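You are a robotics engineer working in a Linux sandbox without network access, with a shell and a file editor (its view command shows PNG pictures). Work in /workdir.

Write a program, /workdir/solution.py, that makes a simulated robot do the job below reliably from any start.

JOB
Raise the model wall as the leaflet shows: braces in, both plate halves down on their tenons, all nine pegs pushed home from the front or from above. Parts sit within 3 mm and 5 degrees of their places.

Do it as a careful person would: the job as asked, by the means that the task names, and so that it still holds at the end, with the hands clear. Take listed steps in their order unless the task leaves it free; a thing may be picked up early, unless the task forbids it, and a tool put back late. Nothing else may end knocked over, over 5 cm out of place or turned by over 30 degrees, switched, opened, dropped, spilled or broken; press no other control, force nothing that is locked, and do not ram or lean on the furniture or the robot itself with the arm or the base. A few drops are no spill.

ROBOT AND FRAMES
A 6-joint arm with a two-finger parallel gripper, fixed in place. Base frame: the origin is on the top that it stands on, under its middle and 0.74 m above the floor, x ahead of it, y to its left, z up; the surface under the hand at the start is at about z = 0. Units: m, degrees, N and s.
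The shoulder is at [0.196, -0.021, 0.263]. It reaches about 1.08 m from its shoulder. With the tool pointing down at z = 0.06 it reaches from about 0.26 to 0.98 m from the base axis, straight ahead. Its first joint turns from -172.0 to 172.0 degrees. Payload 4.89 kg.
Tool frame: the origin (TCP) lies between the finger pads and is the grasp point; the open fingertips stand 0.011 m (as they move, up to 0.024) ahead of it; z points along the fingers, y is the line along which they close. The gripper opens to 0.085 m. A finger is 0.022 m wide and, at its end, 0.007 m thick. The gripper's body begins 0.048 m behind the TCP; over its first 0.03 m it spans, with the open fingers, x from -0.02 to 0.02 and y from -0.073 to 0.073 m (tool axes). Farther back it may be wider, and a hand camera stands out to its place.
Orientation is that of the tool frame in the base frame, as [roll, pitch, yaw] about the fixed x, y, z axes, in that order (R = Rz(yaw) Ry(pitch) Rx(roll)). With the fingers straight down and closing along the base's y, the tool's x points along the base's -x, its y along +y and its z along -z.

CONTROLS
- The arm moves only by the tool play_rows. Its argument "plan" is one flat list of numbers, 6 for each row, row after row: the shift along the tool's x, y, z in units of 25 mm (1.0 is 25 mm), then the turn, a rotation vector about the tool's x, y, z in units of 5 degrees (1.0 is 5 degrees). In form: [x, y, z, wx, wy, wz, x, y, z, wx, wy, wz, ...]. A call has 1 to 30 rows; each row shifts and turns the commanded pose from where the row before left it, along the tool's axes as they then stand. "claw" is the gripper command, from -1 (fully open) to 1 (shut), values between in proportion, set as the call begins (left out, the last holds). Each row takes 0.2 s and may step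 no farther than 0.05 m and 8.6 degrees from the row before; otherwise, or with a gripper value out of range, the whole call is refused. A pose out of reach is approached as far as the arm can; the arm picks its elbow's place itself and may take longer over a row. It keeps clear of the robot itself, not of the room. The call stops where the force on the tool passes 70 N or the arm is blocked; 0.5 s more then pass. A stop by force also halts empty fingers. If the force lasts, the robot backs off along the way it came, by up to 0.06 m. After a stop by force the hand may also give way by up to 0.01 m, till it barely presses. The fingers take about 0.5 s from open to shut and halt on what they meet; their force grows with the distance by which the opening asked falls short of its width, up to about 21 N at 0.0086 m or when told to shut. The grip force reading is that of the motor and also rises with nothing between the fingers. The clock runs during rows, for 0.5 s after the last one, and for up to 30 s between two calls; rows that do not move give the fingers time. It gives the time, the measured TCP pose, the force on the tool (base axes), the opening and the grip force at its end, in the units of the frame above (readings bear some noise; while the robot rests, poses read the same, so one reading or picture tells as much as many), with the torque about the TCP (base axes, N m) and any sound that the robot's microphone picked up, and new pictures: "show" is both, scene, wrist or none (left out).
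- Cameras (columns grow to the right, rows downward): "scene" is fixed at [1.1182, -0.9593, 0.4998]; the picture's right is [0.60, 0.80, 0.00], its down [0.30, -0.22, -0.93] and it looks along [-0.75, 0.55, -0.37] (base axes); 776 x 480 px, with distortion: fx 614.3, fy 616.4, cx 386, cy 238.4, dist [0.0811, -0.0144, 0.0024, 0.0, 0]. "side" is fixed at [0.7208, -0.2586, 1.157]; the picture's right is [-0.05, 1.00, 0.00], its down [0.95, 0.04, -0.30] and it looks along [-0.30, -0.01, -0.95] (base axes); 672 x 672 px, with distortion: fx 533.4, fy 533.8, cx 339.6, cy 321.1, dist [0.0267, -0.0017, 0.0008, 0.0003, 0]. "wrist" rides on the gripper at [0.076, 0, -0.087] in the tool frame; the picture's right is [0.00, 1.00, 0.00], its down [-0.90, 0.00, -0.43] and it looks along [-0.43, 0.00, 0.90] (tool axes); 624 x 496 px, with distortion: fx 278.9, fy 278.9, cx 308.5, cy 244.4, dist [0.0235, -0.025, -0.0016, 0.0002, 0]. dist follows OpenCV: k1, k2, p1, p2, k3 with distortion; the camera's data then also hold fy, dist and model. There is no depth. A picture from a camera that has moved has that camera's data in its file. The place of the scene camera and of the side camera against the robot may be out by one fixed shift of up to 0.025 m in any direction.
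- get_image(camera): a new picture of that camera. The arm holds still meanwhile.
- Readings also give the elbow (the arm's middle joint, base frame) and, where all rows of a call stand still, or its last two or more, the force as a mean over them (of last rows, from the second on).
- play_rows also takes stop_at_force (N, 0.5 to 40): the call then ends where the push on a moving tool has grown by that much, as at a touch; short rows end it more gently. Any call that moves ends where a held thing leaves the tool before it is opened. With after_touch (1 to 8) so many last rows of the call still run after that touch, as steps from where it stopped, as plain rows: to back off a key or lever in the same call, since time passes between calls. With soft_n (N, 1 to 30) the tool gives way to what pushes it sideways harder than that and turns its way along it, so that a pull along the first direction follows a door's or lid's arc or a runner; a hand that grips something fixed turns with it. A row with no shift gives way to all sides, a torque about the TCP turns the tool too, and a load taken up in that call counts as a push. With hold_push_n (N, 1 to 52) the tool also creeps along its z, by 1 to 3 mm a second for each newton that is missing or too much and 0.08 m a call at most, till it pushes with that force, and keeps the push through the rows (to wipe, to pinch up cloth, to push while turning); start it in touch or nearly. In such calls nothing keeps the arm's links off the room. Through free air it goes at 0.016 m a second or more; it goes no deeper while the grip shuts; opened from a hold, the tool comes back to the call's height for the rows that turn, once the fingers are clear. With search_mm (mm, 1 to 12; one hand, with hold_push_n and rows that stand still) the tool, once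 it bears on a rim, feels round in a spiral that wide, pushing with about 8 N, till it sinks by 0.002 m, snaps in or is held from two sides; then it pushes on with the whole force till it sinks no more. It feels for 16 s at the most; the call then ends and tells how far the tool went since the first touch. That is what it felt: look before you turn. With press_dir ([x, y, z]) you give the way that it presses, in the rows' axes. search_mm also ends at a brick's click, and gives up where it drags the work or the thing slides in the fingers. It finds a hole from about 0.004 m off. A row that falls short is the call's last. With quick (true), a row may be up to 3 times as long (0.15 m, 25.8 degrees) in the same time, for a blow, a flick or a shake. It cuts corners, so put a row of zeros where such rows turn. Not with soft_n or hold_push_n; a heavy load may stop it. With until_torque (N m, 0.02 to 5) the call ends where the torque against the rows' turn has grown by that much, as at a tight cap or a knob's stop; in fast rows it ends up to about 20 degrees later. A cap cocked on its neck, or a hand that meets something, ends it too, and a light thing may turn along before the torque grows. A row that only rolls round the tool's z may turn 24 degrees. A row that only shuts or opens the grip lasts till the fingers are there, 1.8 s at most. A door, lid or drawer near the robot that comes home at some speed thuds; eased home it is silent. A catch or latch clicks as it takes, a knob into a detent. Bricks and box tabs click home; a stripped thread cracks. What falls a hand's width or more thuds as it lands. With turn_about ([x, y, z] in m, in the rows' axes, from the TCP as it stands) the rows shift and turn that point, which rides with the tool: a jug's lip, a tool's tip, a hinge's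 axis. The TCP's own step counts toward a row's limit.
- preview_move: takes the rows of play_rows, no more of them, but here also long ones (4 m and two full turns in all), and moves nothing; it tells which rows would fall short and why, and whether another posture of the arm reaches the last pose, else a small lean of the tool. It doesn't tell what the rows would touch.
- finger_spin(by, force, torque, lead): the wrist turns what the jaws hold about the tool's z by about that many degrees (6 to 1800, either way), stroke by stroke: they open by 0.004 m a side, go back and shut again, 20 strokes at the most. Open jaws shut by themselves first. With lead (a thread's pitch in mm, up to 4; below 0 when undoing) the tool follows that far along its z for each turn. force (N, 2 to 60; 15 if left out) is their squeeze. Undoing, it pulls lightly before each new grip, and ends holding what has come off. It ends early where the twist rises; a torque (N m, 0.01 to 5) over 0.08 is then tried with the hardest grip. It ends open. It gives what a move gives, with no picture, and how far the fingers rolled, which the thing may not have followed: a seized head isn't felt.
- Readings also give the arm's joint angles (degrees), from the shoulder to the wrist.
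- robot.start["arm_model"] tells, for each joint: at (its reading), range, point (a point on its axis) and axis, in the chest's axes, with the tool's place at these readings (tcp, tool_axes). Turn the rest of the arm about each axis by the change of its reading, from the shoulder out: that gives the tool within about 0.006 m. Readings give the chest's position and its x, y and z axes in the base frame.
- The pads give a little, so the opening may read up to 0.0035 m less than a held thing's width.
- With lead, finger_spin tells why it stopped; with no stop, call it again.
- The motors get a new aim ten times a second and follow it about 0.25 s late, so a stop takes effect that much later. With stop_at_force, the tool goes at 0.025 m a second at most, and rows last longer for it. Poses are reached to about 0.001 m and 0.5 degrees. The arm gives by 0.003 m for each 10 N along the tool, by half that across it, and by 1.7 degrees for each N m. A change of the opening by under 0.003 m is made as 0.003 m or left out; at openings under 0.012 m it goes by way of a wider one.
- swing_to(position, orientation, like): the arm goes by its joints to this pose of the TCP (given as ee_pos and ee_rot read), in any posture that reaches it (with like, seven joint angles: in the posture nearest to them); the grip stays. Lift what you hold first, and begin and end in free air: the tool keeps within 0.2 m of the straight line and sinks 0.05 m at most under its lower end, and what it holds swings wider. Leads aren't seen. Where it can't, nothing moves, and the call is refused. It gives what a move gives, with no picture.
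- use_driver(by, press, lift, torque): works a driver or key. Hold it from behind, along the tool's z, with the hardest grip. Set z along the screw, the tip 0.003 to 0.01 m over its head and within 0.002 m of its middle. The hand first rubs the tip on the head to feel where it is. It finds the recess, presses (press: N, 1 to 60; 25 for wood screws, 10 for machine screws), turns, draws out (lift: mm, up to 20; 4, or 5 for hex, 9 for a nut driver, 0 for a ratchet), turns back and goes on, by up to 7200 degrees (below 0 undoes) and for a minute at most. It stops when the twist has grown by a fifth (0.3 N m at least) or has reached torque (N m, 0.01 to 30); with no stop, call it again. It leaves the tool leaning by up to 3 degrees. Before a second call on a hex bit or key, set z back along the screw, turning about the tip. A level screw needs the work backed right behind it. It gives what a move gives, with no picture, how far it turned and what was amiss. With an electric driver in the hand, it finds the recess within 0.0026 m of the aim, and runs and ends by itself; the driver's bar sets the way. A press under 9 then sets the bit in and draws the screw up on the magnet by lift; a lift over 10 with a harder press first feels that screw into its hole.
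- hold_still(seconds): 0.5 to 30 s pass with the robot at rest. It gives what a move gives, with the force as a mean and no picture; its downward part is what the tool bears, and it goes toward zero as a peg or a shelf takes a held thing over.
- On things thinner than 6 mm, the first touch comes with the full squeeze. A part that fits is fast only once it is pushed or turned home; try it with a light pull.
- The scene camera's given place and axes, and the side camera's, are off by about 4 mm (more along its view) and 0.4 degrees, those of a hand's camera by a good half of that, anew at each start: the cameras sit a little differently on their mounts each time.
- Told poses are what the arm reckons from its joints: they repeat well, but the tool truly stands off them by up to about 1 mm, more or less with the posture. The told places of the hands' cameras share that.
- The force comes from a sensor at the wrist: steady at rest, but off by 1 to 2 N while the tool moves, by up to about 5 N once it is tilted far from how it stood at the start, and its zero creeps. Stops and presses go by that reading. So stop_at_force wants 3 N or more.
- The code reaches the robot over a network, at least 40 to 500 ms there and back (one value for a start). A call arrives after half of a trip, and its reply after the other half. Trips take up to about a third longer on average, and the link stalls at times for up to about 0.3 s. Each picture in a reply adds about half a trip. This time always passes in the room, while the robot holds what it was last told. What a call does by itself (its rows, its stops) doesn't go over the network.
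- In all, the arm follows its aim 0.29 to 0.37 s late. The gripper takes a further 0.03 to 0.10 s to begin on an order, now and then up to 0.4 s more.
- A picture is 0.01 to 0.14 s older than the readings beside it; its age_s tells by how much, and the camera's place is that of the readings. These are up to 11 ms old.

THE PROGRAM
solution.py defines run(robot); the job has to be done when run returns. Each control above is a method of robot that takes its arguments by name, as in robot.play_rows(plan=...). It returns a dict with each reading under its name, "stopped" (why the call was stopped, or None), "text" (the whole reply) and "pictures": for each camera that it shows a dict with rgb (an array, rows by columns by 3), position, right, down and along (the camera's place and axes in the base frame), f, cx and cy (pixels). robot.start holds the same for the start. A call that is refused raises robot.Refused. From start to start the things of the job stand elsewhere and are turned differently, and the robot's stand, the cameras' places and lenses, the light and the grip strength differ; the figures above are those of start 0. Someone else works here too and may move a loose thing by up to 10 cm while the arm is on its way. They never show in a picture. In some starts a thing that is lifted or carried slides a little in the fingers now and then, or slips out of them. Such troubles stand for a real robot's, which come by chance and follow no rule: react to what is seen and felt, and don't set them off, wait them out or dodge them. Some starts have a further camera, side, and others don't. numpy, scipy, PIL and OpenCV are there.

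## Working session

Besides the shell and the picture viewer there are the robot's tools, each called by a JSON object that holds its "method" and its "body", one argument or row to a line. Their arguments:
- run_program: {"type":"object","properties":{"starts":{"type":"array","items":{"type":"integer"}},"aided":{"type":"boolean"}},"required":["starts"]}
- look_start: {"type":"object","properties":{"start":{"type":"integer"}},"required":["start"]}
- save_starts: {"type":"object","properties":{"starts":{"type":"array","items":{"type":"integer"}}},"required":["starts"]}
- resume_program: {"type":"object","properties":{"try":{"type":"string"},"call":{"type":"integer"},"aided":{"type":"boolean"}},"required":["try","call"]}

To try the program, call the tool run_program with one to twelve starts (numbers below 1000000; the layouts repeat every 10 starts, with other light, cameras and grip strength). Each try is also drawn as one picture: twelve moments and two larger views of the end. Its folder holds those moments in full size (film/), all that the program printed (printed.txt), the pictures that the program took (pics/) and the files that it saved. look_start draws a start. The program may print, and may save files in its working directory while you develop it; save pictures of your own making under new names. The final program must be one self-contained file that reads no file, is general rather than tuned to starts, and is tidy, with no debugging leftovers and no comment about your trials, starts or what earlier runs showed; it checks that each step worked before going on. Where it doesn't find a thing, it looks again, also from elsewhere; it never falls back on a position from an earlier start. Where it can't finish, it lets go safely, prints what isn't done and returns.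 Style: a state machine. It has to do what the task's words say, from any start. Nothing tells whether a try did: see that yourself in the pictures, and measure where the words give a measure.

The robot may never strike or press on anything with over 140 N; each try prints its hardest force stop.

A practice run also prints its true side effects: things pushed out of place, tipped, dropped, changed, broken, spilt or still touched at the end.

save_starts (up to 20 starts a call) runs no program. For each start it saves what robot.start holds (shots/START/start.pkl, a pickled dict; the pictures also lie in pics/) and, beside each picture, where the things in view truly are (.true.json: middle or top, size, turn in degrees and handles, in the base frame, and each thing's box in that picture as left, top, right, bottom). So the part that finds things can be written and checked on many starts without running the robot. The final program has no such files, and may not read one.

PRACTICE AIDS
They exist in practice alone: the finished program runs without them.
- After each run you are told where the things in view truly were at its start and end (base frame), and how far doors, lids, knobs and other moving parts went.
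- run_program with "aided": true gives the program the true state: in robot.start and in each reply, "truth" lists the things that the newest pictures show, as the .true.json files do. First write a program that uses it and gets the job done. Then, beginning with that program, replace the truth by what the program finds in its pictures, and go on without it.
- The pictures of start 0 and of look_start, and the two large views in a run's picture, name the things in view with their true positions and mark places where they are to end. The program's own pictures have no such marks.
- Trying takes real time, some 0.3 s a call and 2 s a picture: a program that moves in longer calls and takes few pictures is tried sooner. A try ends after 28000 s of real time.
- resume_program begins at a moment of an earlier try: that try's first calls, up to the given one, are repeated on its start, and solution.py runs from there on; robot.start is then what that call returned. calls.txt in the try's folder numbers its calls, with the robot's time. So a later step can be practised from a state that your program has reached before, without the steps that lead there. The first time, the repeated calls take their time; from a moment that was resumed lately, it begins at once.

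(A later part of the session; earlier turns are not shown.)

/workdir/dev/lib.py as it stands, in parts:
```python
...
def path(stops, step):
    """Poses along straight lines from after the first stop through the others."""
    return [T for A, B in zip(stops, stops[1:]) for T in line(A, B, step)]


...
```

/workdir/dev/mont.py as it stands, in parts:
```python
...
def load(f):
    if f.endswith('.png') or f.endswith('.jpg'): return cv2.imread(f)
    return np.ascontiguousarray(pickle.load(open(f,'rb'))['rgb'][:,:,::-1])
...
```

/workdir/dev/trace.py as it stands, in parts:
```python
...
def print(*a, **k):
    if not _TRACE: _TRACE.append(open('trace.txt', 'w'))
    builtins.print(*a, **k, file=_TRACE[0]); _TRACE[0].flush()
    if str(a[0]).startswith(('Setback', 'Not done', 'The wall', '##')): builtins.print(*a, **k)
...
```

View /tmp/e1.png

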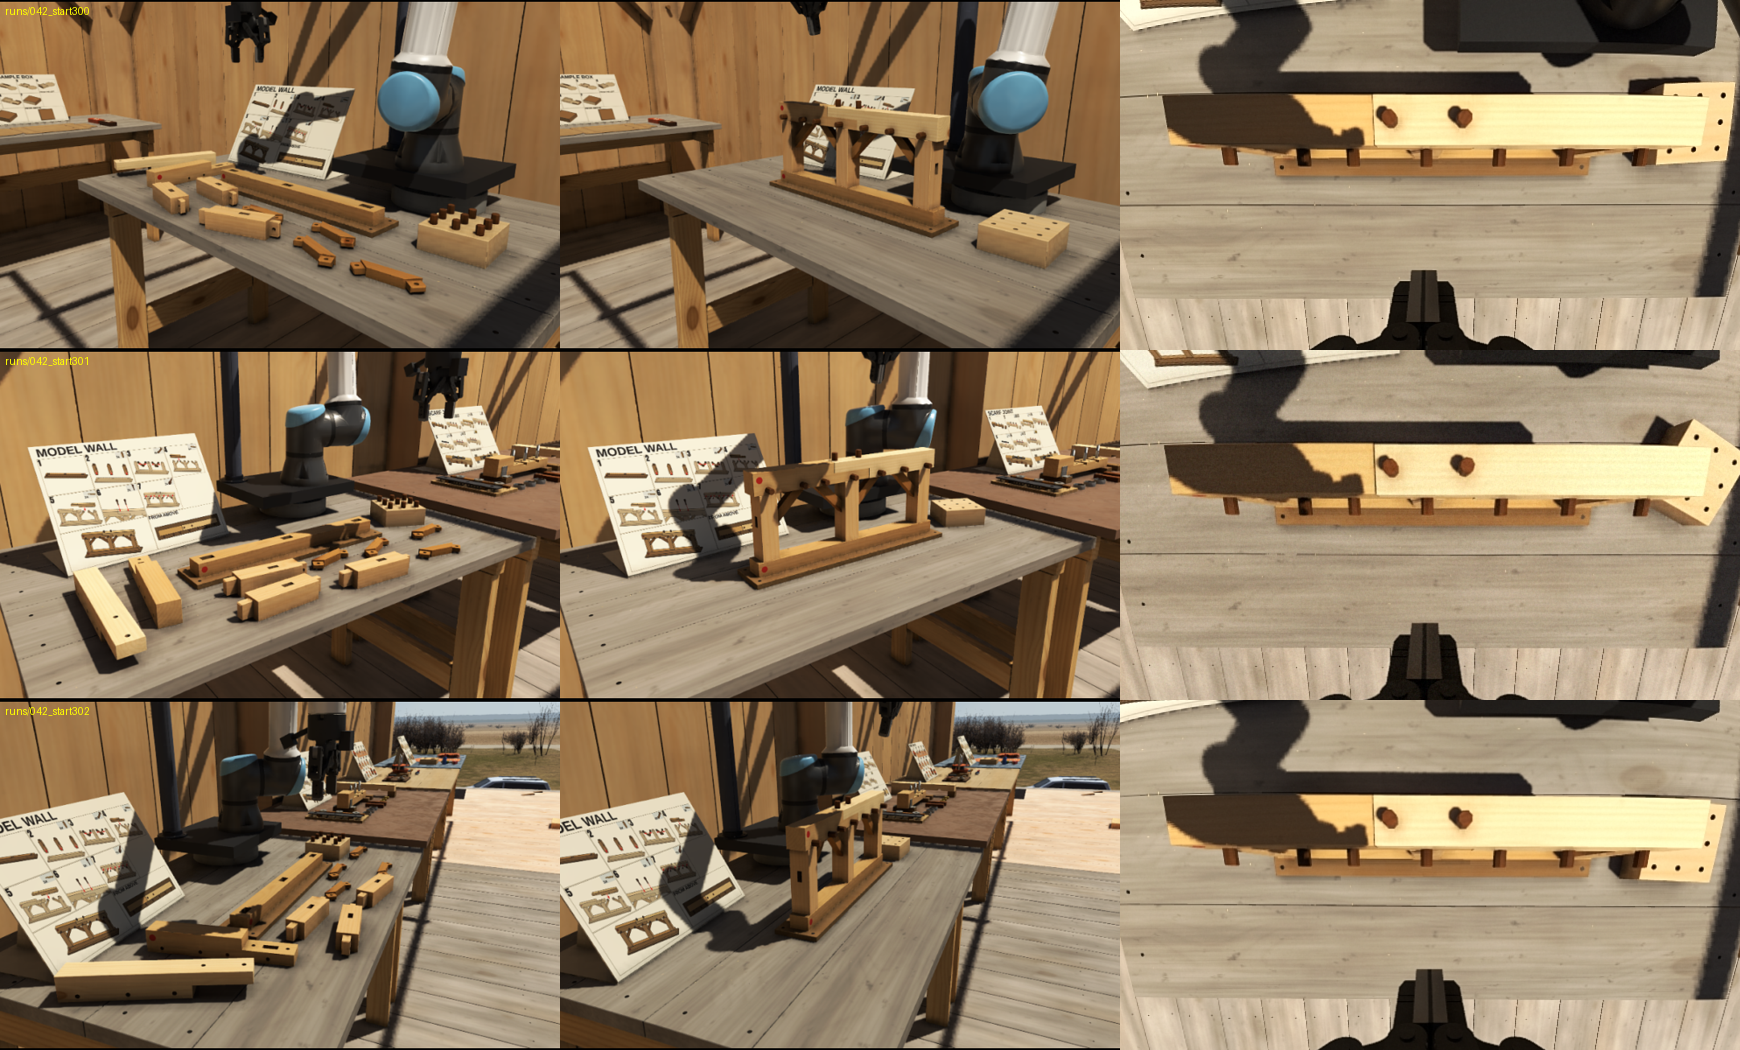

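View /tmp/e2.png

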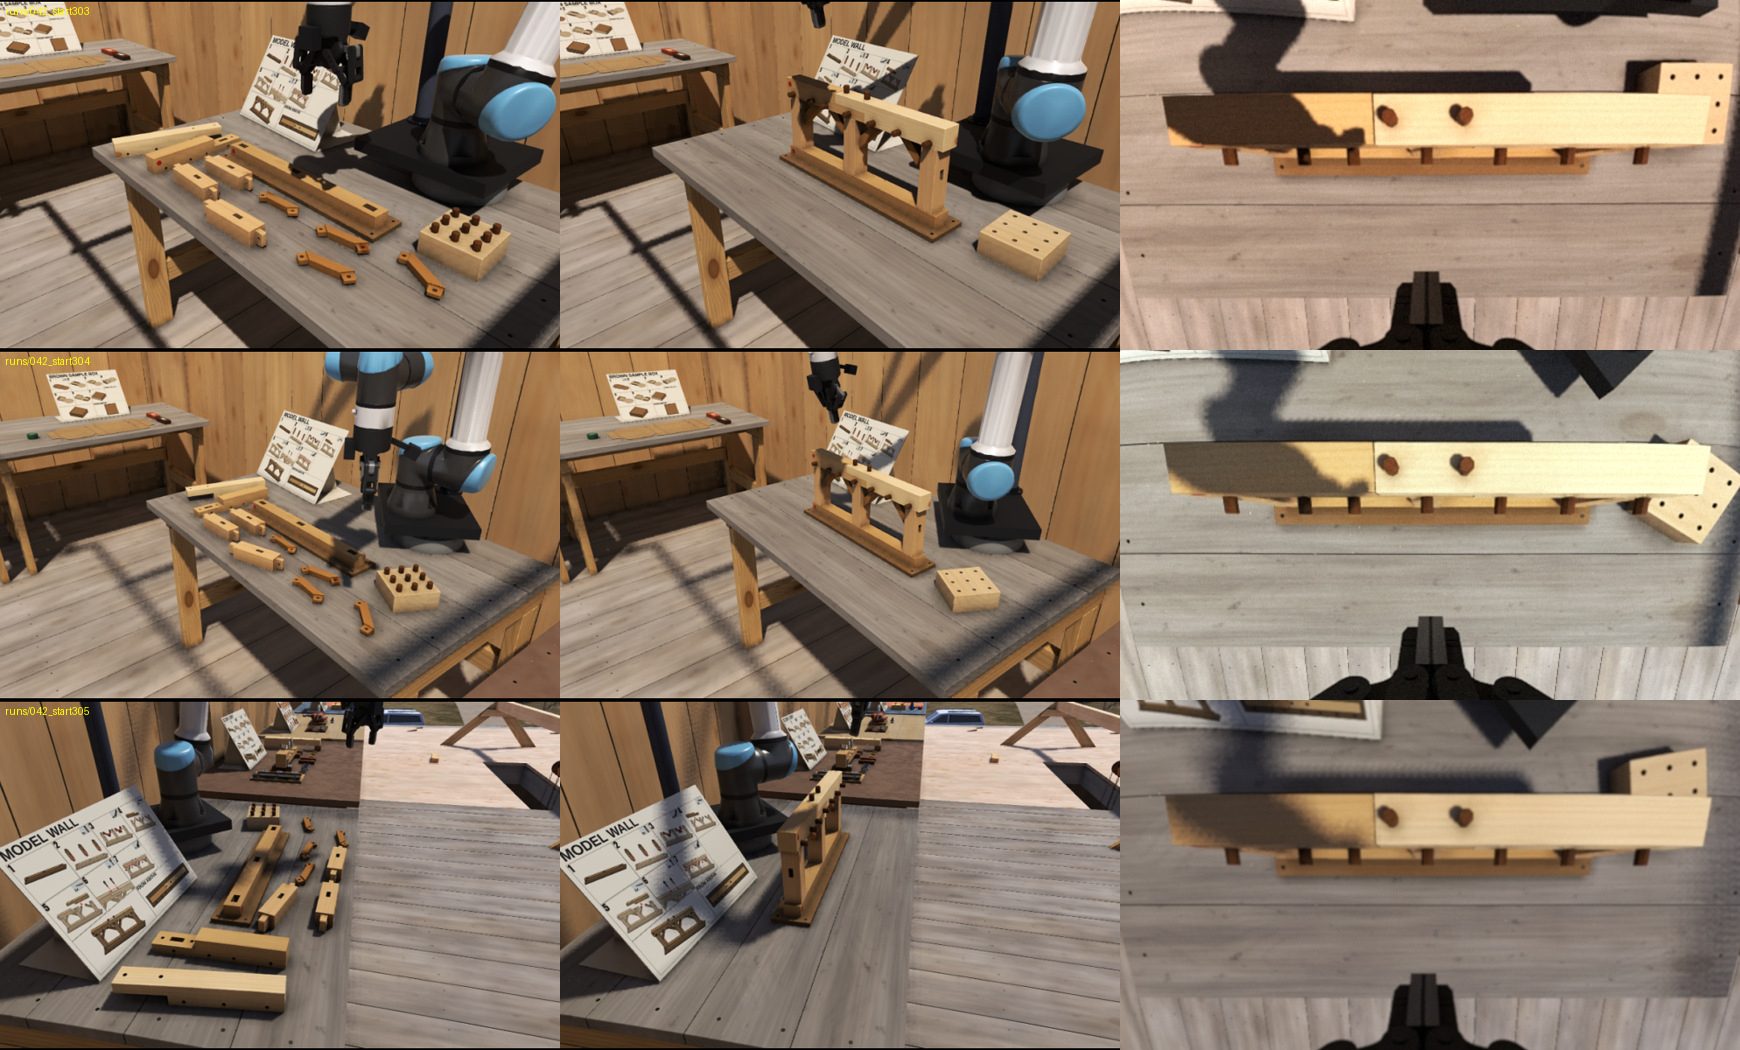

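View /tmp/e3.png

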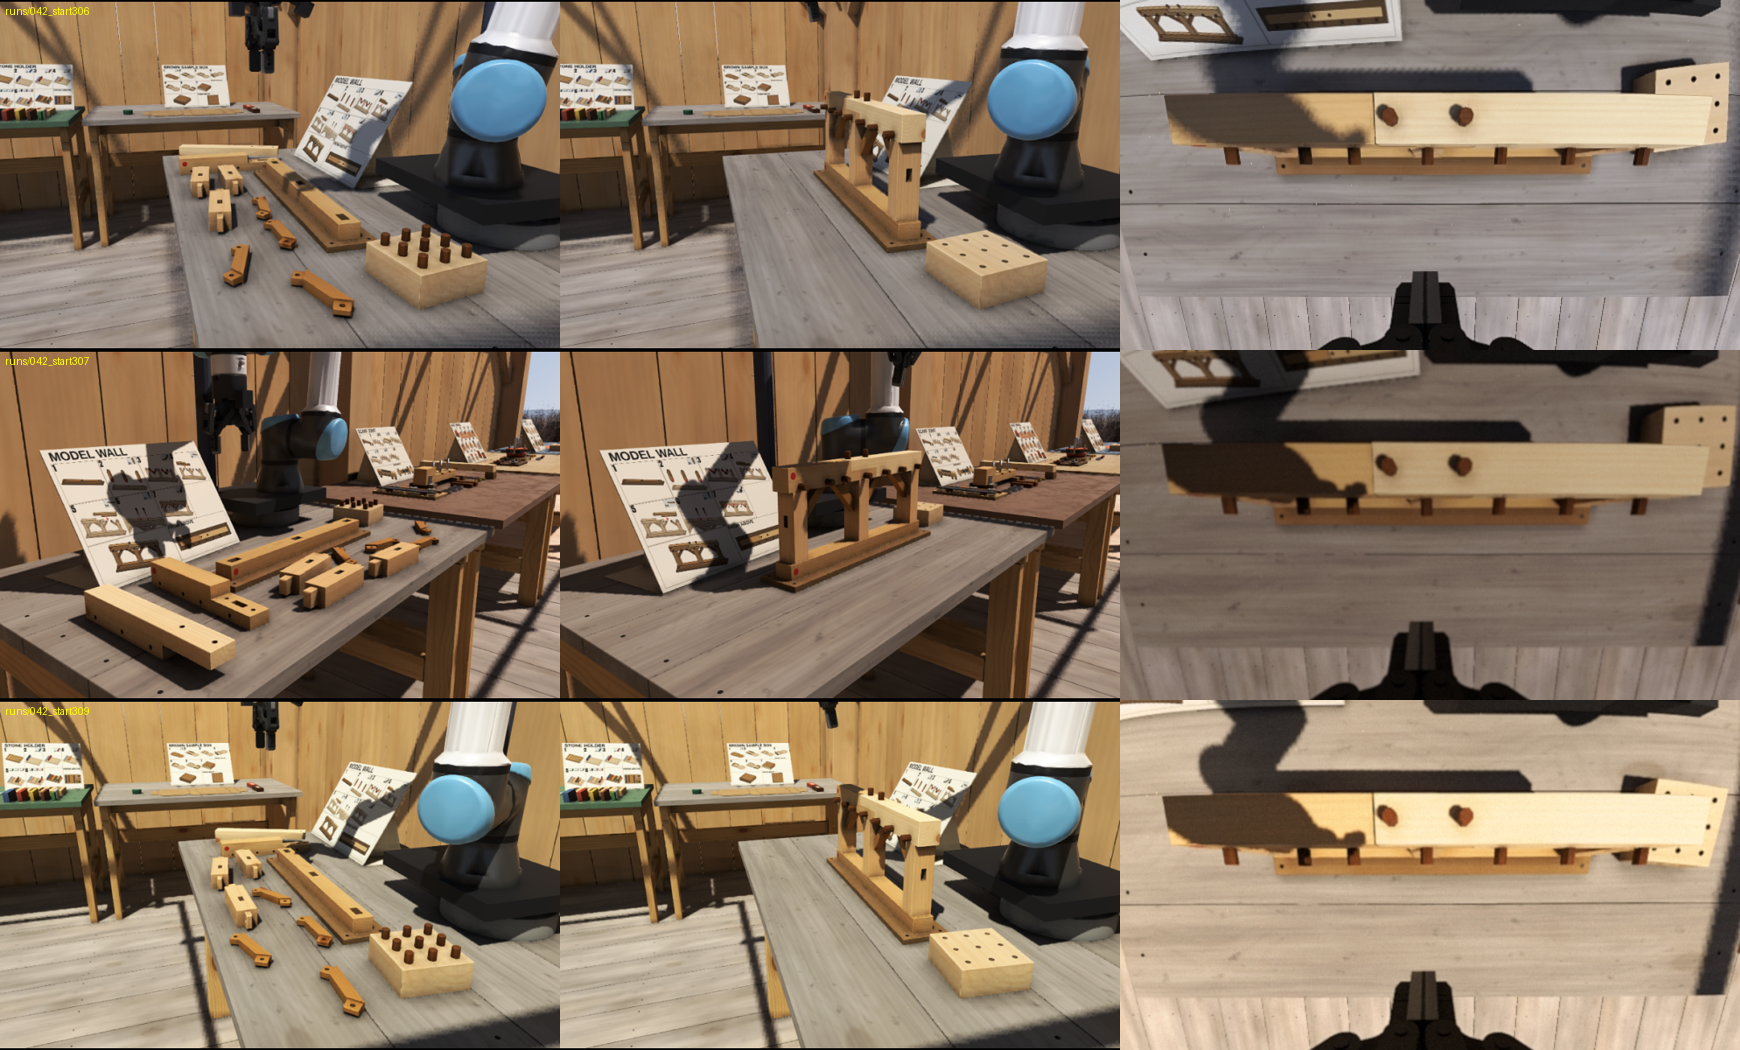

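```bash
cd /workdir; cp solution.py solution_v7_plain.py; cat src/40_vision.py
```

```text
# ---------------------------------------------------------------- pictures and edge fitting

def camera_pose(picture):
    rotation = np.column_stack([picture["right"], picture["down"], picture["along"]])
    return pose(picture["position"], Rotation.from_matrix(rotation).as_matrix())


def lookup(image, pixels, interpolation=cv2.INTER_LINEAR):
    pixels = np.asarray(pixels, np.float32)
    grid = pixels if pixels.ndim == 3 else pixels[:, None]
    values = cv2.remap(image, grid[..., 0], grid[..., 1], interpolation, borderMode=cv2.BORDER_REPLICATE)
    return values if pixels.ndim == 3 else values[:, 0]


class HandCamera:
    """Where the camera sits on the tool: at first as it is told, then as calibrated."""

    def __init__(self, mount):
        self.mount = mount


class View:
    """One picture of the hand's camera."""

    def __init__(self, picture, camera, tool, opening):
        self.image = picture["rgb"].astype(np.float32)
        self.lens = {key: picture[key] for key in ("f", "fy", "cx", "cy", "dist")}
        self.camera, self.tool, self.opening = camera, tool, opening
        self.open_area = np.pad(np.ones(np.array(self.image.shape[:2]) - 8, np.uint8), 4)
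        self.open_area = self.without([apply(self.tool, np.reshape(s, (-1, 3)) * MM) for s in hand_solids(opening)])

    @property
    def eye(self):
        return self.tool @ self.camera.mount

    def pixels(self, local):
        """Where points, given in the camera's frame, appear."""
        depth = np.maximum(local[..., 2], 1e-3)
        x, y = np.clip(local[..., 0] / depth, -1.45, 1.45), np.clip(local[..., 1] / depth, -1.2, 1.2)
        k1, k2, p1, p2, k3 = self.lens["dist"]
        r = np.minimum(x * x + y * y, 2.4)
        gain = 1 + r * (k1 + r * (k2 + r * k3))
        return np.stack([self.lens["f"] * (x * gain + 2 * p1 * x * y + p2 * (r + 2 * x * x)) + self.lens["cx"],
                         self.lens["fy"] * (y * gain + 2 * p2 * x * y + p1 * (r + 2 * y * y)) + self.lens["cy"]], -1)

    def project(self, points):
        return self.pixels(apply(inverse(self.eye), points))

    def without(self, solids):
        """The open part of the picture, less what these convex solids (their corners) cover."""
        area = self.open_area.copy()
        for corners in solids:
            local = apply(inverse(self.eye), np.linspace(corners[:, None], corners[None], 5).reshape(-1, 3))
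            local = local[local[:, 2] > 10 * MM]
            if len(local):
                cv2.fillConvexPoly(area, cv2.convexHull(np.round(self.pixels(local)).astype(np.int32)), 0)
        return cv2.erode(area, np.ones((5, 5), np.uint8))

    def sees(self, points, things):
        """Which of the points (base frame) lie in the picture and are hidden by none of the things."""
        seen = lookup(self.open_area, self.project(points), cv2.INTER_NEAREST) > 0
        seen &= apply(inverse(self.eye), points)[:, 2] > 30 * MM
        for thing in things:
            index = np.flatnonzero(seen)
            if len(index):
                back = inverse(thing.at(self.tool))
                seen[index] = ~thing.shape.hides(apply(back, points[index]), apply(back, self.eye[:3, 3]))
        return seen

    def worth(self, thing):
        """How well the view shows a thing: whole and near is best."""
        points = apply(thing.at(self.tool), thing.shape.outline)
        return self.sees(points, ()).mean() ** 2 / np.linalg.norm(points.mean(0) - self.eye[:3, 3])

    def profiles(self, pixels, normals, reach):
        """The colour steps met along each normal, every half pixel: offsets, sizes and signed brightness."""
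        offsets = np.arange(-reach - 1, reach + 1.1, 0.5)
        across = pixels[:, None] + offsets[None, :, None] * normals[:, None]
        tangents = normals[:, None, ::-1] * (-1, 1)
        colour = sum(lookup(self.image, across + s * tangents, cv2.INTER_CUBIC) for s in (-1.3, 0, 1.3)) / 3
        step = colour[:, 2:] - colour[:, :-2]
        gain = np.sqrt(130 / (colour.mean((1, 2)) + 25))[:, None]
        return offsets[1:-1], np.linalg.norm(step, axis=2) * gain, step.mean(2)


class Edges:
    """The edge samples of a thing that a view should show."""

    def __init__(self, thing, view, things, farthest):
        shape, T = thing.shape, thing.at(view.tool)
        sight = apply(inverse(T), view.eye[:3, 3]) - shape.point
        distance = np.linalg.norm(sight, axis=1)
        sight = unit(sight)
        facing1, facing2 = (shape.n1 * sight).sum(1), (shape.n2 * sight).sum(1)
        crease = facing1 * facing2 > 0
        points = apply(T, shape.point)
        usable = (distance < farthest) & (points[:, 2] > 2 * MM) & ~(shape.smooth & crease)
        usable &= np.abs((shape.tangent * sight).sum(1)) < 0.97
        index = np.flatnonzero(usable)
        if len(index):
            index = index[view.sees(points[index], [thing] + [t for t in things if t is not thing])]
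        self.thing, self.view, self.count = thing, view, len(index)
        if not self.count:
            return
        self.point, self.rim, self.crease = shape.point[index], shape.rim[index], crease[index]
        pixels = view.project(points[index])

        def heading(directions):
            return view.project(points[index] + 0.5 * MM * directions[index] @ T[:3, :3].T) - pixels

        along = unit(heading(shape.tangent))
        self.normal = along[:, ::-1] * (-1, 1)
        n1, n2 = shape.n1, shape.n2
        cosine = (n1 * n2).sum(1, keepdims=True)
        on_face1, on_face2 = unit(cosine * n1 - n2), unit(cosine * n2 - n1)
        side1 = (heading(np.where(shape.rim[:, None], n1, on_face1)) * self.normal).sum(1)
        side2 = (heading(on_face2) * self.normal).sum(1)
        self.side = np.sign(side1)
        self.outer1 = np.abs(side1) < np.abs(side2)
        bevel = shape.bevel[index, None]
        self.bevel1, self.bevel2 = bevel * on_face1[index], bevel * on_face2[index]
        gaps = (pixels[None] - pixels[:, None]).astype(np.float32)
        over = np.abs(np.einsum("ijk,ik->ij", gaps, self.normal.astype(np.float32)))
        beside = np.abs(np.einsum("ijk,ik->ij", gaps, along.astype(np.float32)))
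        crowded = ((over > 0.5) & (over < 2.4) & (beside < 2.5) & (np.abs(along @ along.T) > 0.95)).any(1)
        _, members, sizes = np.unique(shape.group[index], return_inverse=True, return_counts=True)
        self.share = np.where(crowded & ~self.rim, 0.1, 1.0) / (0.3 ** 2 + sizes[members] * 0.1 ** 2)

    def steps(self, reach):
        """The model's points in the base frame, and the picture's edges around them."""
        points = apply(self.thing.at(self.view.tool), self.point)
        offsets, size, rise = self.view.profiles(self.view.project(points), self.normal, reach)
        peak = np.zeros(size.shape, bool)
        peak[:, 1:-1] = (size[:, 1:-1] >= size[:, :-2]) & (size[:, 1:-1] > size[:, 2:])
        darker1 = rise * self.side[:, None] < 0
        peak &= darker1 | ~self.rim[:, None]
        return points, offsets, size, darker1, peak * np.clip((size - 4) / 18, 0, 1)

    def gradient(self, points):
        """Pixels along the normal for each metre that a point moves."""
        here = self.view.project(points)
        return np.stack([((self.view.project(points + 1e-4 * e) - here) * self.normal).sum(1) for e in np.eye(3)], 1) / 1e-4

    def match(self, reach):
        """Points, gradients, how far the nearest edge is (pixels), and how clear it is (0 to 1)."""
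        points, offsets, size, darker1, clear = self.steps(reach)
        best = (clear * np.exp(-(offsets / reach) ** 2)).argmax(1).clip(1, len(offsets) - 2)
        row = np.arange(self.count)
        before, top, after = size[row, best - 1], size[row, best], size[row, best + 1]
        offset = offsets[best] + 0.5 * np.clip(0.5 * (before - after) / np.minimum(before - 2 * top + after, -1e-6), -1, 1)
        gradient = self.gradient(points)
        first = np.where(self.crease, darker1[row, best], self.outer1)
        bevel = np.where(first[:, None], self.bevel1, self.bevel2) @ self.thing.at(self.view.tool)[:3, :3].T
        return points, gradient, offset - (gradient * bevel).sum(1), clear[row, best]


def leverage(frame, points, gradient):
    """Pixels for each unit of a twist in this frame."""
    local, slope = apply(inverse(frame), points), gradient @ frame[:3, :3]
    return np.hstack([slope, np.cross(local, slope)])


class Guess:
    """A pose to be refined: things that move as one, and their spread (mm, degrees) in a frame."""

    def __init__(self, things, frame, spread):
        self.things, self.frame = things, frame
        self.spread = np.array(spread, float) * np.repeat([MM, DEG], 3)
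        self.starts = [thing.pose for thing in things]
        self.x = np.zeros(6)
        self.support = self.samples = 0

    def set(self, x):
        self.x = x
        change = self.frame @ twist(x) @ inverse(self.frame)
        for thing, start in zip(self.things, self.starts):
            thing.pose = change @ start

    def leverage(self, view, points, gradient):
        frame = moved(self.frame, self.frame[:3, :3] @ self.x[:3])
        return leverage(view.tool @ frame if self.things[0].held else frame, points, gradient)

    def edges(self, views, things, farthest):
        found = (Edges(thing, view, things, farthest) for thing in self.things for view in views)
        return [edges for edges in found if edges.count]


def scan(guess, views, things, farthest=0.45):
    """Searches the guess's whole spread for the pose that meets most edges."""
    rng = np.random.default_rng(0)
    reach, responses, levers, weights = 20, [], [], []
    for edges in guess.edges(views, things, farthest):
        points, offsets, _, _, clear = edges.steps(reach)
        responses.append(clear)
        levers.append(guess.leverage(edges.view, points, edges.gradient(points)))
        weights.append(edges.share * np.where(edges.rim, 1.5, 1))
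    if not responses:
        return
    keep = rng.permutation(sum(map(len, weights)))[:500]
    response, lever, weight = (np.concatenate(x)[keep] for x in (responses, levers, weights))
    rows = np.arange(len(keep))[:, None]
    tries = rng.normal(size=(2500, 6)) * guess.spread * 1.2 - guess.x
    tries[0] = 0
    for blur, narrowing in ((2.2, 0.3), (1.5, 0.12), (1.0, 0.05), (0.8, 0)):
        kernel = np.exp(-0.5 * ((offsets[:, None] - offsets) / blur) ** 2)
        soft = np.pad((response[:, :, None] * kernel[None]).max(1), ((0, 0), (1, 1)))
        columns = np.clip(np.rint((lever @ tries.T - offsets[0]) * 2) + 1, 0, len(offsets) + 1).astype(int)
        score = weight @ soft[rows, columns] / weight.sum()
        score -= 0.004 * (((tries + guess.x) / guess.spread) ** 2).sum(1)
        best = tries[np.argsort(-score)[:25]]
        tries = np.vstack([best, np.repeat(best, 40, 0) + rng.normal(size=(1000, 6)) * guess.spread * narrowing])
    guess.set(guess.x + best[0])


def refine(guesses, views, things, farthest=0.45, play=0.0, free_mount=False, reaches=(3, 2.5, 2, 2)):
    """Least squares on the edges. Each view may be out by play (m); free_mount frees the camera's mount."""
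    camera = views[0].camera
    spread = np.concatenate([g.spread for g in guesses] + [np.full(3 * len(views), play + 1e-7)]
                            + [np.repeat([3 * MM, 0.3 * DEG], 3) if free_mount else np.full(6, 1e-8)])
    first_view, x = 6 * len(guesses), np.zeros(len(spread))
    x[:first_view] = np.concatenate([g.x for g in guesses])
    tools, mount = [view.tool for view in views], camera.mount
    for turn_number, reach in enumerate(reaches):
        if turn_number % 3 == 0:
            sets = [g.edges(views, things, farthest) for g in guesses]
        normal, right = np.diag(1 / spread ** 2), -x / spread ** 2
        for k, (guess, edge_sets) in enumerate(zip(guesses, sets)):
            met, total, guess.samples = np.zeros(2), np.zeros(2), 0
            for edges in edge_sets:
                points, gradient, miss, clear = edges.match(reach)
                rows = np.zeros((edges.count, len(x)))
                rows[:, 6 * k:6 * k + 6] = guess.leverage(edges.view, points, gradient)
                rows[:, -6:] = -leverage(edges.view.eye, points, gradient)
                if not edges.thing.held:
                    column = first_view + 3 * views.index(edges.view)
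                    rows[:, column:column + 3] = -gradient
                weight = edges.share * clear / (1 + (miss / (0.3 * reach)) ** 2) ** 2
                normal += rows.T @ (rows * weight[:, None])
                right += rows.T @ (weight * miss)
                shares = edges.share * np.array([~edges.rim, edges.rim])
                met += shares @ (np.minimum(2 * clear, 1) * (np.abs(miss) < 0.9))
                total += shares.sum(1)
                guess.samples += edges.count
            guess.support = (met @ (1, 3)) / (total @ (1, 3) + 1e-9)
        covariance = np.linalg.inv(normal * np.outer(spread, spread)) * np.outer(spread, spread)
        x = x + covariance @ right
        for k, guess in enumerate(guesses):
            guess.set(x[6 * k:6 * k + 6])
        for k, (view, tool) in enumerate(zip(views, tools)):
            view.tool = moved(tool, x[first_view + 3 * k:first_view + 3 * k + 3])
        if free_mount:
            camera.mount = mount @ twist(x[-6:])
    for view, tool in zip(views, tools):
        view.tool = tool


def calibrate(thing, views):
    """Fits the camera's mount and the pose of a thing that the views show from all sides."""
    rows, offsets = [1e-1 * np.eye(6)], [np.zeros(6)]
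    for view in views:
        copy = Thing(thing.shape, thing.pose)
        guess = Guess([copy], pose(thing.centre), (4, 4, 4, 0.4, 0.4, 0.5))
        scan(guess, [view], [])
        refine([guess], [view], [])
        rows.append(guess.support ** 2 * np.hstack([np.eye(3), -view.eye[:3, :3]]))
        offsets.append(guess.support ** 2 * guess.x[:3])
    x = np.linalg.lstsq(np.vstack(rows), np.concatenate(offsets), rcond=None)[0]
    thing.pose = moved(thing.pose, x[:3])
    views[0].camera.mount = views[0].camera.mount @ pose(x[3:])
    guess = Guess([thing], pose(thing.centre), (3, 3, 1.5, 0.4, 0.4, 1))
    refine([guess], views, [], play=1.5 * MM, free_mount=True, reaches=(5, 4, 4, 3, 3, 3))
    refine([guess], views, [], play=0.3 * MM, free_mount=True)
    return guess
```

View /workdir/runs/042_start307/film.png

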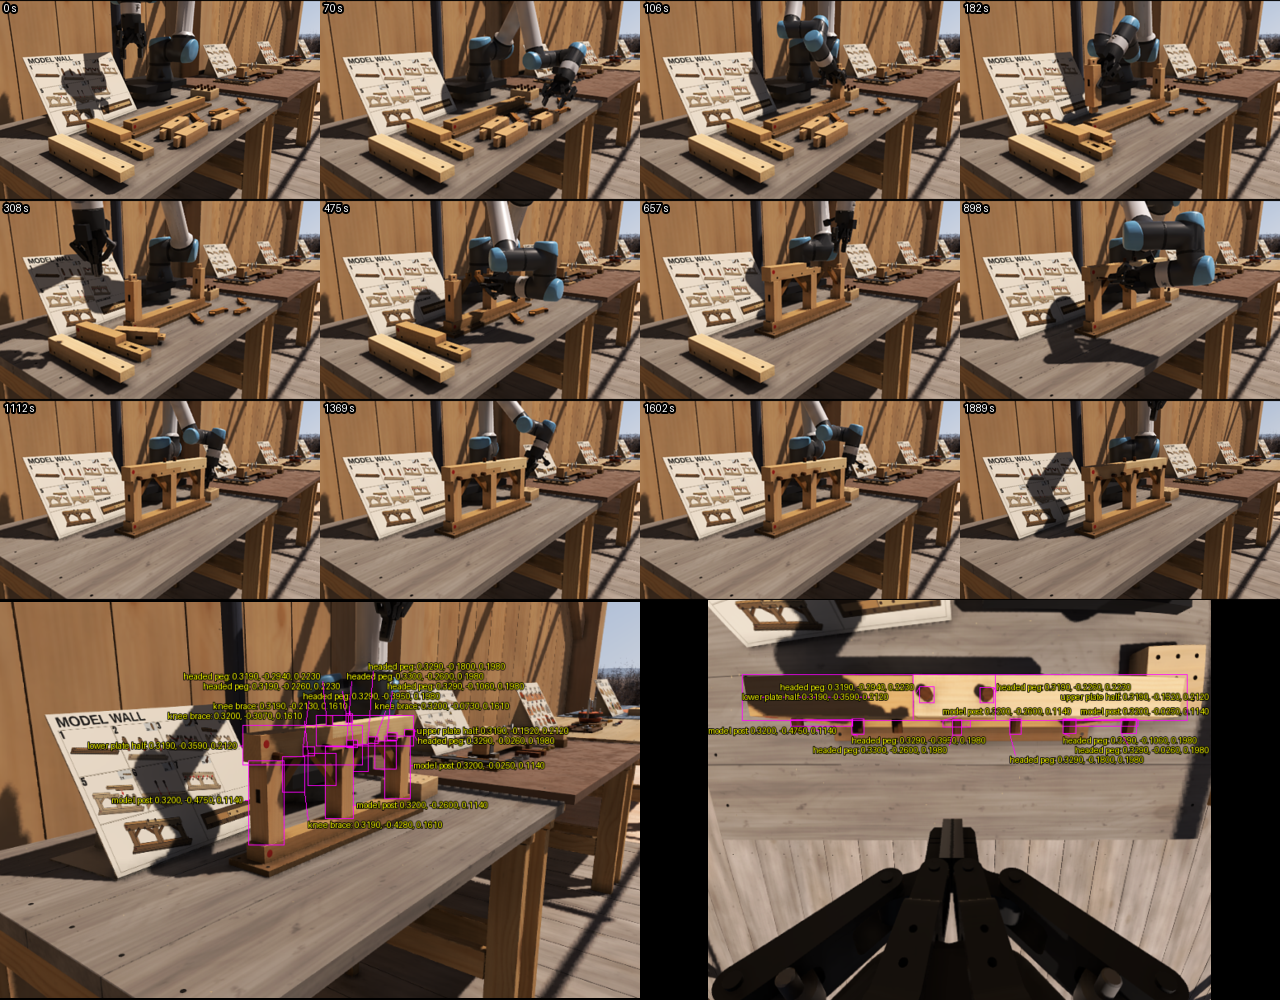

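```bash
cd /workdir; grep -n get_image runs/042_start307/calls.txt | awk '{print $2}' | tr '\n' ' '; echo; grep -c get_image runs/042_start307/calls.txt
```

```text
78.8 102.9 126.0 175.6 205.6 329.0 369.0 390.4 422.3 443.9 474.2 496.1 523.3 549.3 576.8 607.2 638.0 671.8 702.6 751.2 785.7 815.4 849.3 887.5 927.5 950.4 1014.6 1038.1 1050.2 1062.4 1092.3 1118.4 1206.7 1245.8 1272.9 1362.0 1450.4 1490.0 1515.3 1579.5 1643.3 1681.6 1707.4 1747.7 1775.4 1810.7 
46
```

```bash
cd /workdir; python3 - <<'E'
from PIL import Image, ImageDraw
import glob, os, json
calls=[l.split() for l in open('runs/042_start307/calls.txt')]
gi=[(int(c[0]),float(c[1])) for c in calls if c[3]=='get_image' and float(c[1])>1080]
print(gi)
fs=sorted(glob.glob('runs/042_start307/pics/*_wrist.png'),key=lambda f:int(os.path.basename(f).split('_')[0]))
nums=[int(os.path.basename(f).split('_')[0]) for f in fs]
# picture numbers advance by 1 for each call and by 1 more for each picture?
print(len(nums), nums[:14], nums[-5:], len(calls))
E
python3 - <<'E'
import glob, os, json
import numpy as np
fs=sorted(glob.glob('/workdir/runs/042_start307/pics/*_wrist.json'),key=lambda f:int(os.path.basename(f).split('_')[0]))
for f in fs[-135:]:
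    d=json.load(open(f)); p=d['position']
    if p[2]<0.26 and p[1]>0.0: print(os.path.basename(f)[:4], np.round(p,3), np.round(d['along'],2), end=' | ')
E
```

```text
[(613, 1092.3), (625, 1118.4), (683, 1206.7), (711, 1245.8), (724, 1272.9), (783, 1362.0), (840, 1450.4), (871, 1490.0), (882, 1515.3), (926, 1579.5), (971, 1643.3), (1000, 1681.6), (1012, 1707.4), (1040, 1747.7), (1052, 1775.4), (1079, 1810.7)]
234 [0, 3, 6, 8, 11, 13, 16, 19, 21, 24, 26, 31, 37, 39] [1193, 1195, 1197, 1199, 1201] 1137
461_ [0.363 0.25  0.208] [-0.38 -0.46 -0.8 ] | 466_ [0.355 0.24  0.208] [-0.39 -0.47 -0.79] | 513_ [0.319 0.285 0.207] [-0.4  -0.46 -0.79] | 517_ [0.312 0.276 0.208] [-0.39 -0.47 -0.79] | 556_ [0.368 0.209 0.208] [-0.39 -0.46 -0.79] | 561_ [0.36  0.2   0.208] [-0.39 -0.46 -0.79] | 593_ [0.366 0.208 0.197] [-0.39 -0.47 -0.79] | 597_ [0.254 0.09  0.258] [ 0.23  0.34 -0.91] | 599_ [0.254 0.232 0.258] [ 0.18 -0.12 -0.97] | 603_ [0.381 0.057 0.208] [-0.47  0.39 -0.79] | 607_ [0.371 0.065 0.206] [-0.47  0.4  -0.79] | 674_ [0.325 0.245 0.207] [-0.4  -0.46 -0.79] | 679_ [0.316 0.236 0.208] [-0.4  -0.47 -0.79] | 711_ [0.322 0.243 0.198] [-0.4  -0.47 -0.79] | 715_ [0.272 0.044 0.224] [ 0.17 -0.04 -0.98] | 717_ [0.253 0.083 0.211] [ 0.28 -0.25 -0.93] | 719_ [0.254 0.092 0.259] [ 0.19  0.41 -0.89] | 721_ [0.253 0.233 0.258] [ 0.18 -0.12 -0.98] | 734_ [0.2   0.307 0.205] [ 0.06 -0.61 -0.79] | 738_ [0.201 0.295 0.206] [ 0.06 -0.61 -0.79] | 776_ [0.322 0.246 0.206] [-0.39 -0.47 -0.79] | 780_ [0.315 0.237 0.208] [-0.39 -0.46 -0.8 ] | 814_ [0.322 0.244 0.194] [-0.39 -0.46 -0.8 ] | 818_ [0.275 0.047 0.228] [ 0.18 -0.03 -0.98] | 820_ [0.255 0.087 0.214] [ 0.29 -0.25 -0.92] | 822_ [0.256 0.092 0.259] [ 0.2   0.41 -0.89] | 824_ [0.256 0.233 0.259] [ 0.18 -0.12 -0.98] | 836_ [0.343 0.268 0.183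] [-0.49 -0.58 -0.65] | 840_ [0.325 0.249 0.188] [-0.49 -0.58 -0.65] | 872_ [0.337 0.263 0.174] [-0.49 -0.58 -0.65] | 876_ [0.274 0.042 0.222] [ 0.18 -0.04 -0.98] | 878_ [0.256 0.082 0.208] [ 0.29 -0.25 -0.92] | 880_ [0.256 0.092 0.259] [ 0.2   0.41 -0.89] | 882_ [0.255 0.232 0.259] [ 0.18 -0.12 -0.98] | 894_ [0.238 0.298 0.182] [ 0.07 -0.76 -0.65] | 899_ [0.241 0.276 0.187] [ 0.07 -0.76 -0.65] | 937_ [0.344 0.229 0.183] [-0.48 -0.58 -0.65] | 941_ [0.33  0.209 0.188] [-0.49 -0.58 -0.65] | 973_ [0.343 0.226 0.174] [-0.49 -0.58 -0.65] | 977_ [0.256 0.091 0.258] [ 0.23  0.33 -0.91] | 979_ [0.256 0.232 0.258] [ 0.18 -0.12 -0.98] | 982_ [0.327 0.206 0.207] [-0.39 -0.46 -0.79] | 986_ [0.319 0.196 0.208] [-0.4  -0.47 -0.79] | 1019 [0.326 0.205 0.197] [-0.4  -0.47 -0.79] | 1023 [0.255 0.09  0.258] [ 0.23  0.33 -0.91] | 1025 [0.256 0.232 0.259] [ 0.18 -0.13 -0.98] | 1028 [0.202 0.296 0.183] [ 0.06 -0.76 -0.65] | 1032 [0.203 0.272 0.187] [ 0.07 -0.76 -0.65] | 1070 [0.344 0.228 0.182] [-0.49 -0.58 -0.65] | 1074 [0.329 0.208 0.188] [-0.49 -0.58 -0.65] | 1110 [0.304 0.223 0.183] [-0.49 -0.58 -0.65] | 1114 [0.29  0.207 0.186] [-0.49 -0.58 -0.65] | 
```

```bash
cd /workdir; python3 - <<'E'
from PIL import Image, ImageDraw
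ns=['517','561','607','679','738','780','840','899','941','986','1032','1074']
W=Image.new('RGB',(6*270,2*360))
for i,n in enumerate(ns):
    im=Image.open(f'runs/042_start307/pics/{n}_wrist.png').crop((250,180,370,340)).resize((270,360),Image.BICUBIC); ImageDraw.Draw(im).text((5,5),n,fill='yellow')
    W.paste(im,((i%6)*270,(i//6)*360))
W.save('/tmp/w307.png')
E
```

```text
(no output)
```

View /tmp/w307.png

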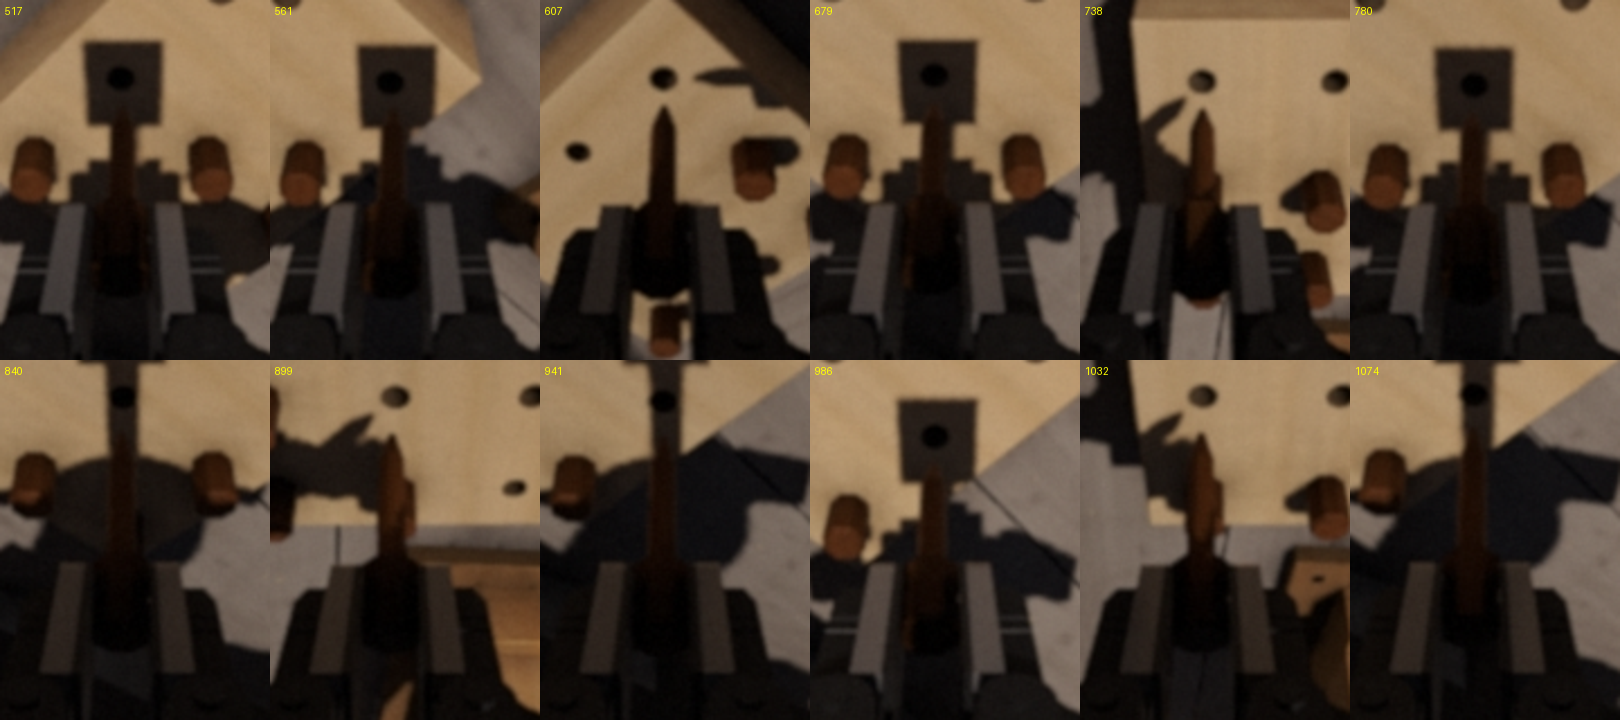

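```bash
cd /workdir; sed -n 1,60p src/45_finder.py; sed -n 50,99p src/10_geometry.py; cat dev/views.py; cat dev/showfit.py; cat dev/drops.py; cat dev/ed.py
```

```text
# ---------------------------------------------------------------- finding things on the bench

# For each shape, the sides that it can lie on.
UNDERSIDES = {SILL: [-EZ], BLOCK: [-EZ], POST: [EX, EY], BRACE: [-EZ, EY, -EY],
              LOWER: [-EZ, EZ, EY, -EY], UPPER: [-EZ, EZ, EY, -EY], PEG: [unit(EX - 0.085 * EZ)]}


def resting(shape, underside):
    """The pose of a shape that lies on this side over the origin."""
    T = pose(rotation=axes(-underside, np.roll(underside, 1)).T)
    return moved(T, -np.append(apply(T, shape.centre)[:2], apply(T, shape.corners)[:, 2].min()))


def nearest_side(shape, down):
    """The side to lie on that is nearest to a direction in the shape's frame."""
    sides = [turn(EZ, a)[:3, :3] @ UNDERSIDES[PEG][0] for a in range(0, 360, 45)] if shape is PEG else np.vstack([np.eye(3), -np.eye(3)])
    return max(sides, key=lambda side: side @ down)


def flat(thing):
    """The pose that a thing comes to if it is lowered onto the bare bench."""
    down = thing.pose[:3, :3] @ nearest_side(thing.shape, -thing.pose[2, :3])
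    T = about(thing.centre, np.cross(down, -EZ), np.arccos(np.clip(-down[2], -1, 1)) / DEG) @ thing.pose
    return moved(T, -Thing(thing.shape, T).lowest * EZ)


def propped(thing, others):
    """The pose that a thing comes to if it is lowered onto the others."""
    T = thing.pose
    for _ in range(6):
        points, centre = apply(T, thing.shape.outline), apply(T, thing.shape.centre)
        ground = np.max([other.heights(points) for other in others], axis=0)
        rise = np.column_stack([np.ones(len(points)), points[:, :2] - centre[:2]])
        up, a, b = linprog((1, 0, 0), -rise, points[:, 2] - ground, bounds=[(None, None), (-0.12, 0.12), (-0.12, 0.12)]).x
        T = moved(about(centre, (b, -a, 0), np.arctan(np.hypot(a, b)) / DEG) @ T, up * EZ)
    return T


def overlap(a, b, share=0.2):
    """Whether two things would take up the same room."""
    def sunk(a, b):
        return (b.shape.depth(apply(inverse(b.pose) @ a.pose, a.shape.core)) < 0).mean()

    return not (a.held or b.held) and max(sunk(a, b), sunk(b, a)) > share


def log_colours(view):
    """The camera flattens highlights; this undoes that."""
    return np.log(-np.log(1 - (cv2.GaussianBlur(view.image, (0, 0), 0.7) + 8) / 275))


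def woodiness(view, tone, bench):
    """From -1 to 1 for each pixel: wood is yellower than the bench or, where the light washes its colour out, much lighter."""
    yellower, lighter = tone[..., 0] - np.percentile(bench[:, 0], 40), tone[..., 1] - np.percentile(bench[:, 1], 65)
    coloured = (yellower + 0.3 * np.maximum(lighter, 0) - 0.19) / 0.13
    washed_out = np.minimum((lighter - 0.12) / 0.08, (view.image[..., 1] - 240) / 8)
    return np.clip(np.maximum(coloured, washed_out), -1, 1).astype(np.float32)


    """A turn about a line through a point."""
    return pose(point) @ turn(unit(axis), degrees) @ pose(-point)


def twist(x):
    return pose(x[:3], spin(x[3:]))


def rotvec(T):
    return Rotation.from_matrix(T[:3, :3]).as_rotvec()


def inverse(T):
    return np.linalg.inv(T)


def apply(T, points):
    return points @ T[:3, :3].T + T[:3, 3]


def moved(T, offset):
    return pose(T[:3, 3] + offset, T[:3, :3])


def axes(z, x):
    """The rotation with this z axis whose x axis is nearest to x."""
    z = unit(z)
    x = unit(x - z * (z @ x))
    return np.column_stack([x, np.cross(z, x), z])


def apart(A, B):
    """Distance (m) and angle (degrees) between two poses."""
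    cosine = (np.trace(A[:3, :3].T @ B[:3, :3]) - 1) / 2
    return np.linalg.norm(A[:3, 3] - B[:3, 3]), np.arccos(np.clip(cosine, -1, 1)) / DEG


def line(A, B, step, angle=7.0):
    """Evenly spaced poses from after A up to B."""
    distance, degrees = apart(A, B)
    count = int(max(1, np.ceil(distance / step), np.ceil(degrees / angle)))
    rotation = rotvec(inverse(A) @ B)
    return [pose(A[:3, 3] + s * (B[:3, 3] - A[:3, 3]), A[:3, :3] @ spin(s * rotation))
            for s in np.arange(1, count + 1) / count]


def path(stops, step):
    """Poses along straight lines from after the first stop through the others."""
    return [T for A, B in zip(stops, stops[1:]) for T in line(A, B, step)]

from util import *
# python3 dev/views.py RUN n n n ...
run=sys.argv[1]; ims=[]
for n in sys.argv[2:]:
    d=pickle.load(open(f'/workdir/runs/{run}/view{int(n):03d}.pkl','rb')); im=np.ascontiguousarray(d['picture']['rgb'][:400,62:562,::-1])
    cv2.putText(im,n,(5,20),0,0.7,(0,255,255),2); ims.append(im)
while len(ims)%3: ims.append(ims[0]*0)
cv2.imwrite('/workdir/v/a.png',np.vstack([np.hstack(ims[i:i+3]) for i in range(0,len(ims),3)]))
from util import *
def load_fit(run,f):
    nums,things=pickle.load(open(f,'rb'))
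    vs=load_views(run,nums)
    return vs,[Thing(SH[k],T,h) for k,T,h in things]
if __name__=='__main__':
    run=sys.argv[1]; ims=[]
    for pat in sys.argv[2:]:
        for f in sorted(glob.glob(f'/workdir/runs/{run}/fit{pat}*.pkl')):
            vs,things=load_fit(run,f)
            ims+=[overlay(v,things,1.3,farthest=.4) for v in vs]
    while len(ims)%2: ims.append(ims[0]*0)
    cv2.imwrite('/workdir/v/a.png',np.vstack([np.hstack(ims[i:i+2]) for i in range(0,len(ims),2)]))

# ---- dev: forced drops, to exercise the recovery
DROP_P = {POST: 0.15, BRACE: 0.17, LOWER: 0.3, UPPER: 0.3, PEG: 0.3}
DROP = dict(left=None, rng=None, count=collections.Counter())
_play = Arm.play
def _dplay(self, poses, rest=0, **options):
    poses = list(poses)
    if DROP['left'] is not None and BUILDER[0].room.held and poses:
        gone = np.cumsum([apart(A, B)[0] for A, B in zip([self.aim] + poses, poses)])
        if gone[-1] > DROP['left']:
            k = int(np.searchsorted(gone, DROP['left'])) + 1
            DROP['left'] = None
            _play(self, poses[:k])
            part = BUILDER[0].room.held
            print('    DROP', NAMES[part.shape], 'at', inwall(part.at(self.tool)))
            claw = np.interp(self.opening + 25 * MM, (0, 7.9 * MM, 47.2 * MM, 71.9 * MM, FULL_OPENING), (1, 0.8, -0.1, -0.7, -1))
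            try: _play(self, poses[k:k + 1], rest=4, claw=float(claw))
            except Slipped: pass
            try: self.grip(0)
            except Slipped: pass
            raise Slipped('dropped on purpose')
        DROP['left'] -= gone[-1]
    return _play(self, poses, rest, **options)
Arm.play = _dplay
_tstep0 = Builder.step
def _dstep(self, state):
    if DROP['rng'] is None: DROP['rng'] = np.random.default_rng(int(self.arm.robot.start['pictures']['wrist']['rgb'].astype(int).sum()))
    if state.__name__ == 'lift' and self.job.berth is None:
        shape = self.room.held.shape
        if DROP['rng'].uniform() < DROP_P[shape] and DROP['count'][shape] < (3 if shape is PEG else 1):
            DROP['left'] = DROP['rng'].uniform(0.02, 0.32); DROP['count'][shape] += 1
    elif state.__name__ != 'carry': DROP['left'] = None
    r = _tstep0(self, state)
    if state.__name__ == 'search' and TRUTH[0] and self.bench.wall is not None:
        W = inverse(self.bench.wall)
        for t in TRUTH[0]:
            if 'centre' in t:
                c = apply(W, np.array(t['centre'], float))
                near = min([np.linalg.norm(apply(W, o.centre) - c) for o in self.room.things])
                if near > 0.008: print('    truth unmatched', t['name'], np.round(c / MM), t.get('yaw'), 'nearest %.0f' % (near / MM))
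    return r
Builder.step = _dstep
_print = print
def print(*a, **k):
    if str(a[0]).startswith(('Setback', '##   [')): a = (' ' + a[0],) + a[1:]
    _print(*a, **k)
def sub(f,a,b,n=1):
    f='/workdir/src/'+f if '/' not in f else f
    s=open(f).read(); assert a in s,(f,a); open(f,'w').write(s.replace(a,b,n))
def between(f,a,b,new):
    f='/workdir/src/'+f if '/' not in f else f
    s=open(f).read(); i=s.index(a); j=s.index(b,i) if b else len(s); open(f,'w').write(s[:i]+new+s[j:])
```

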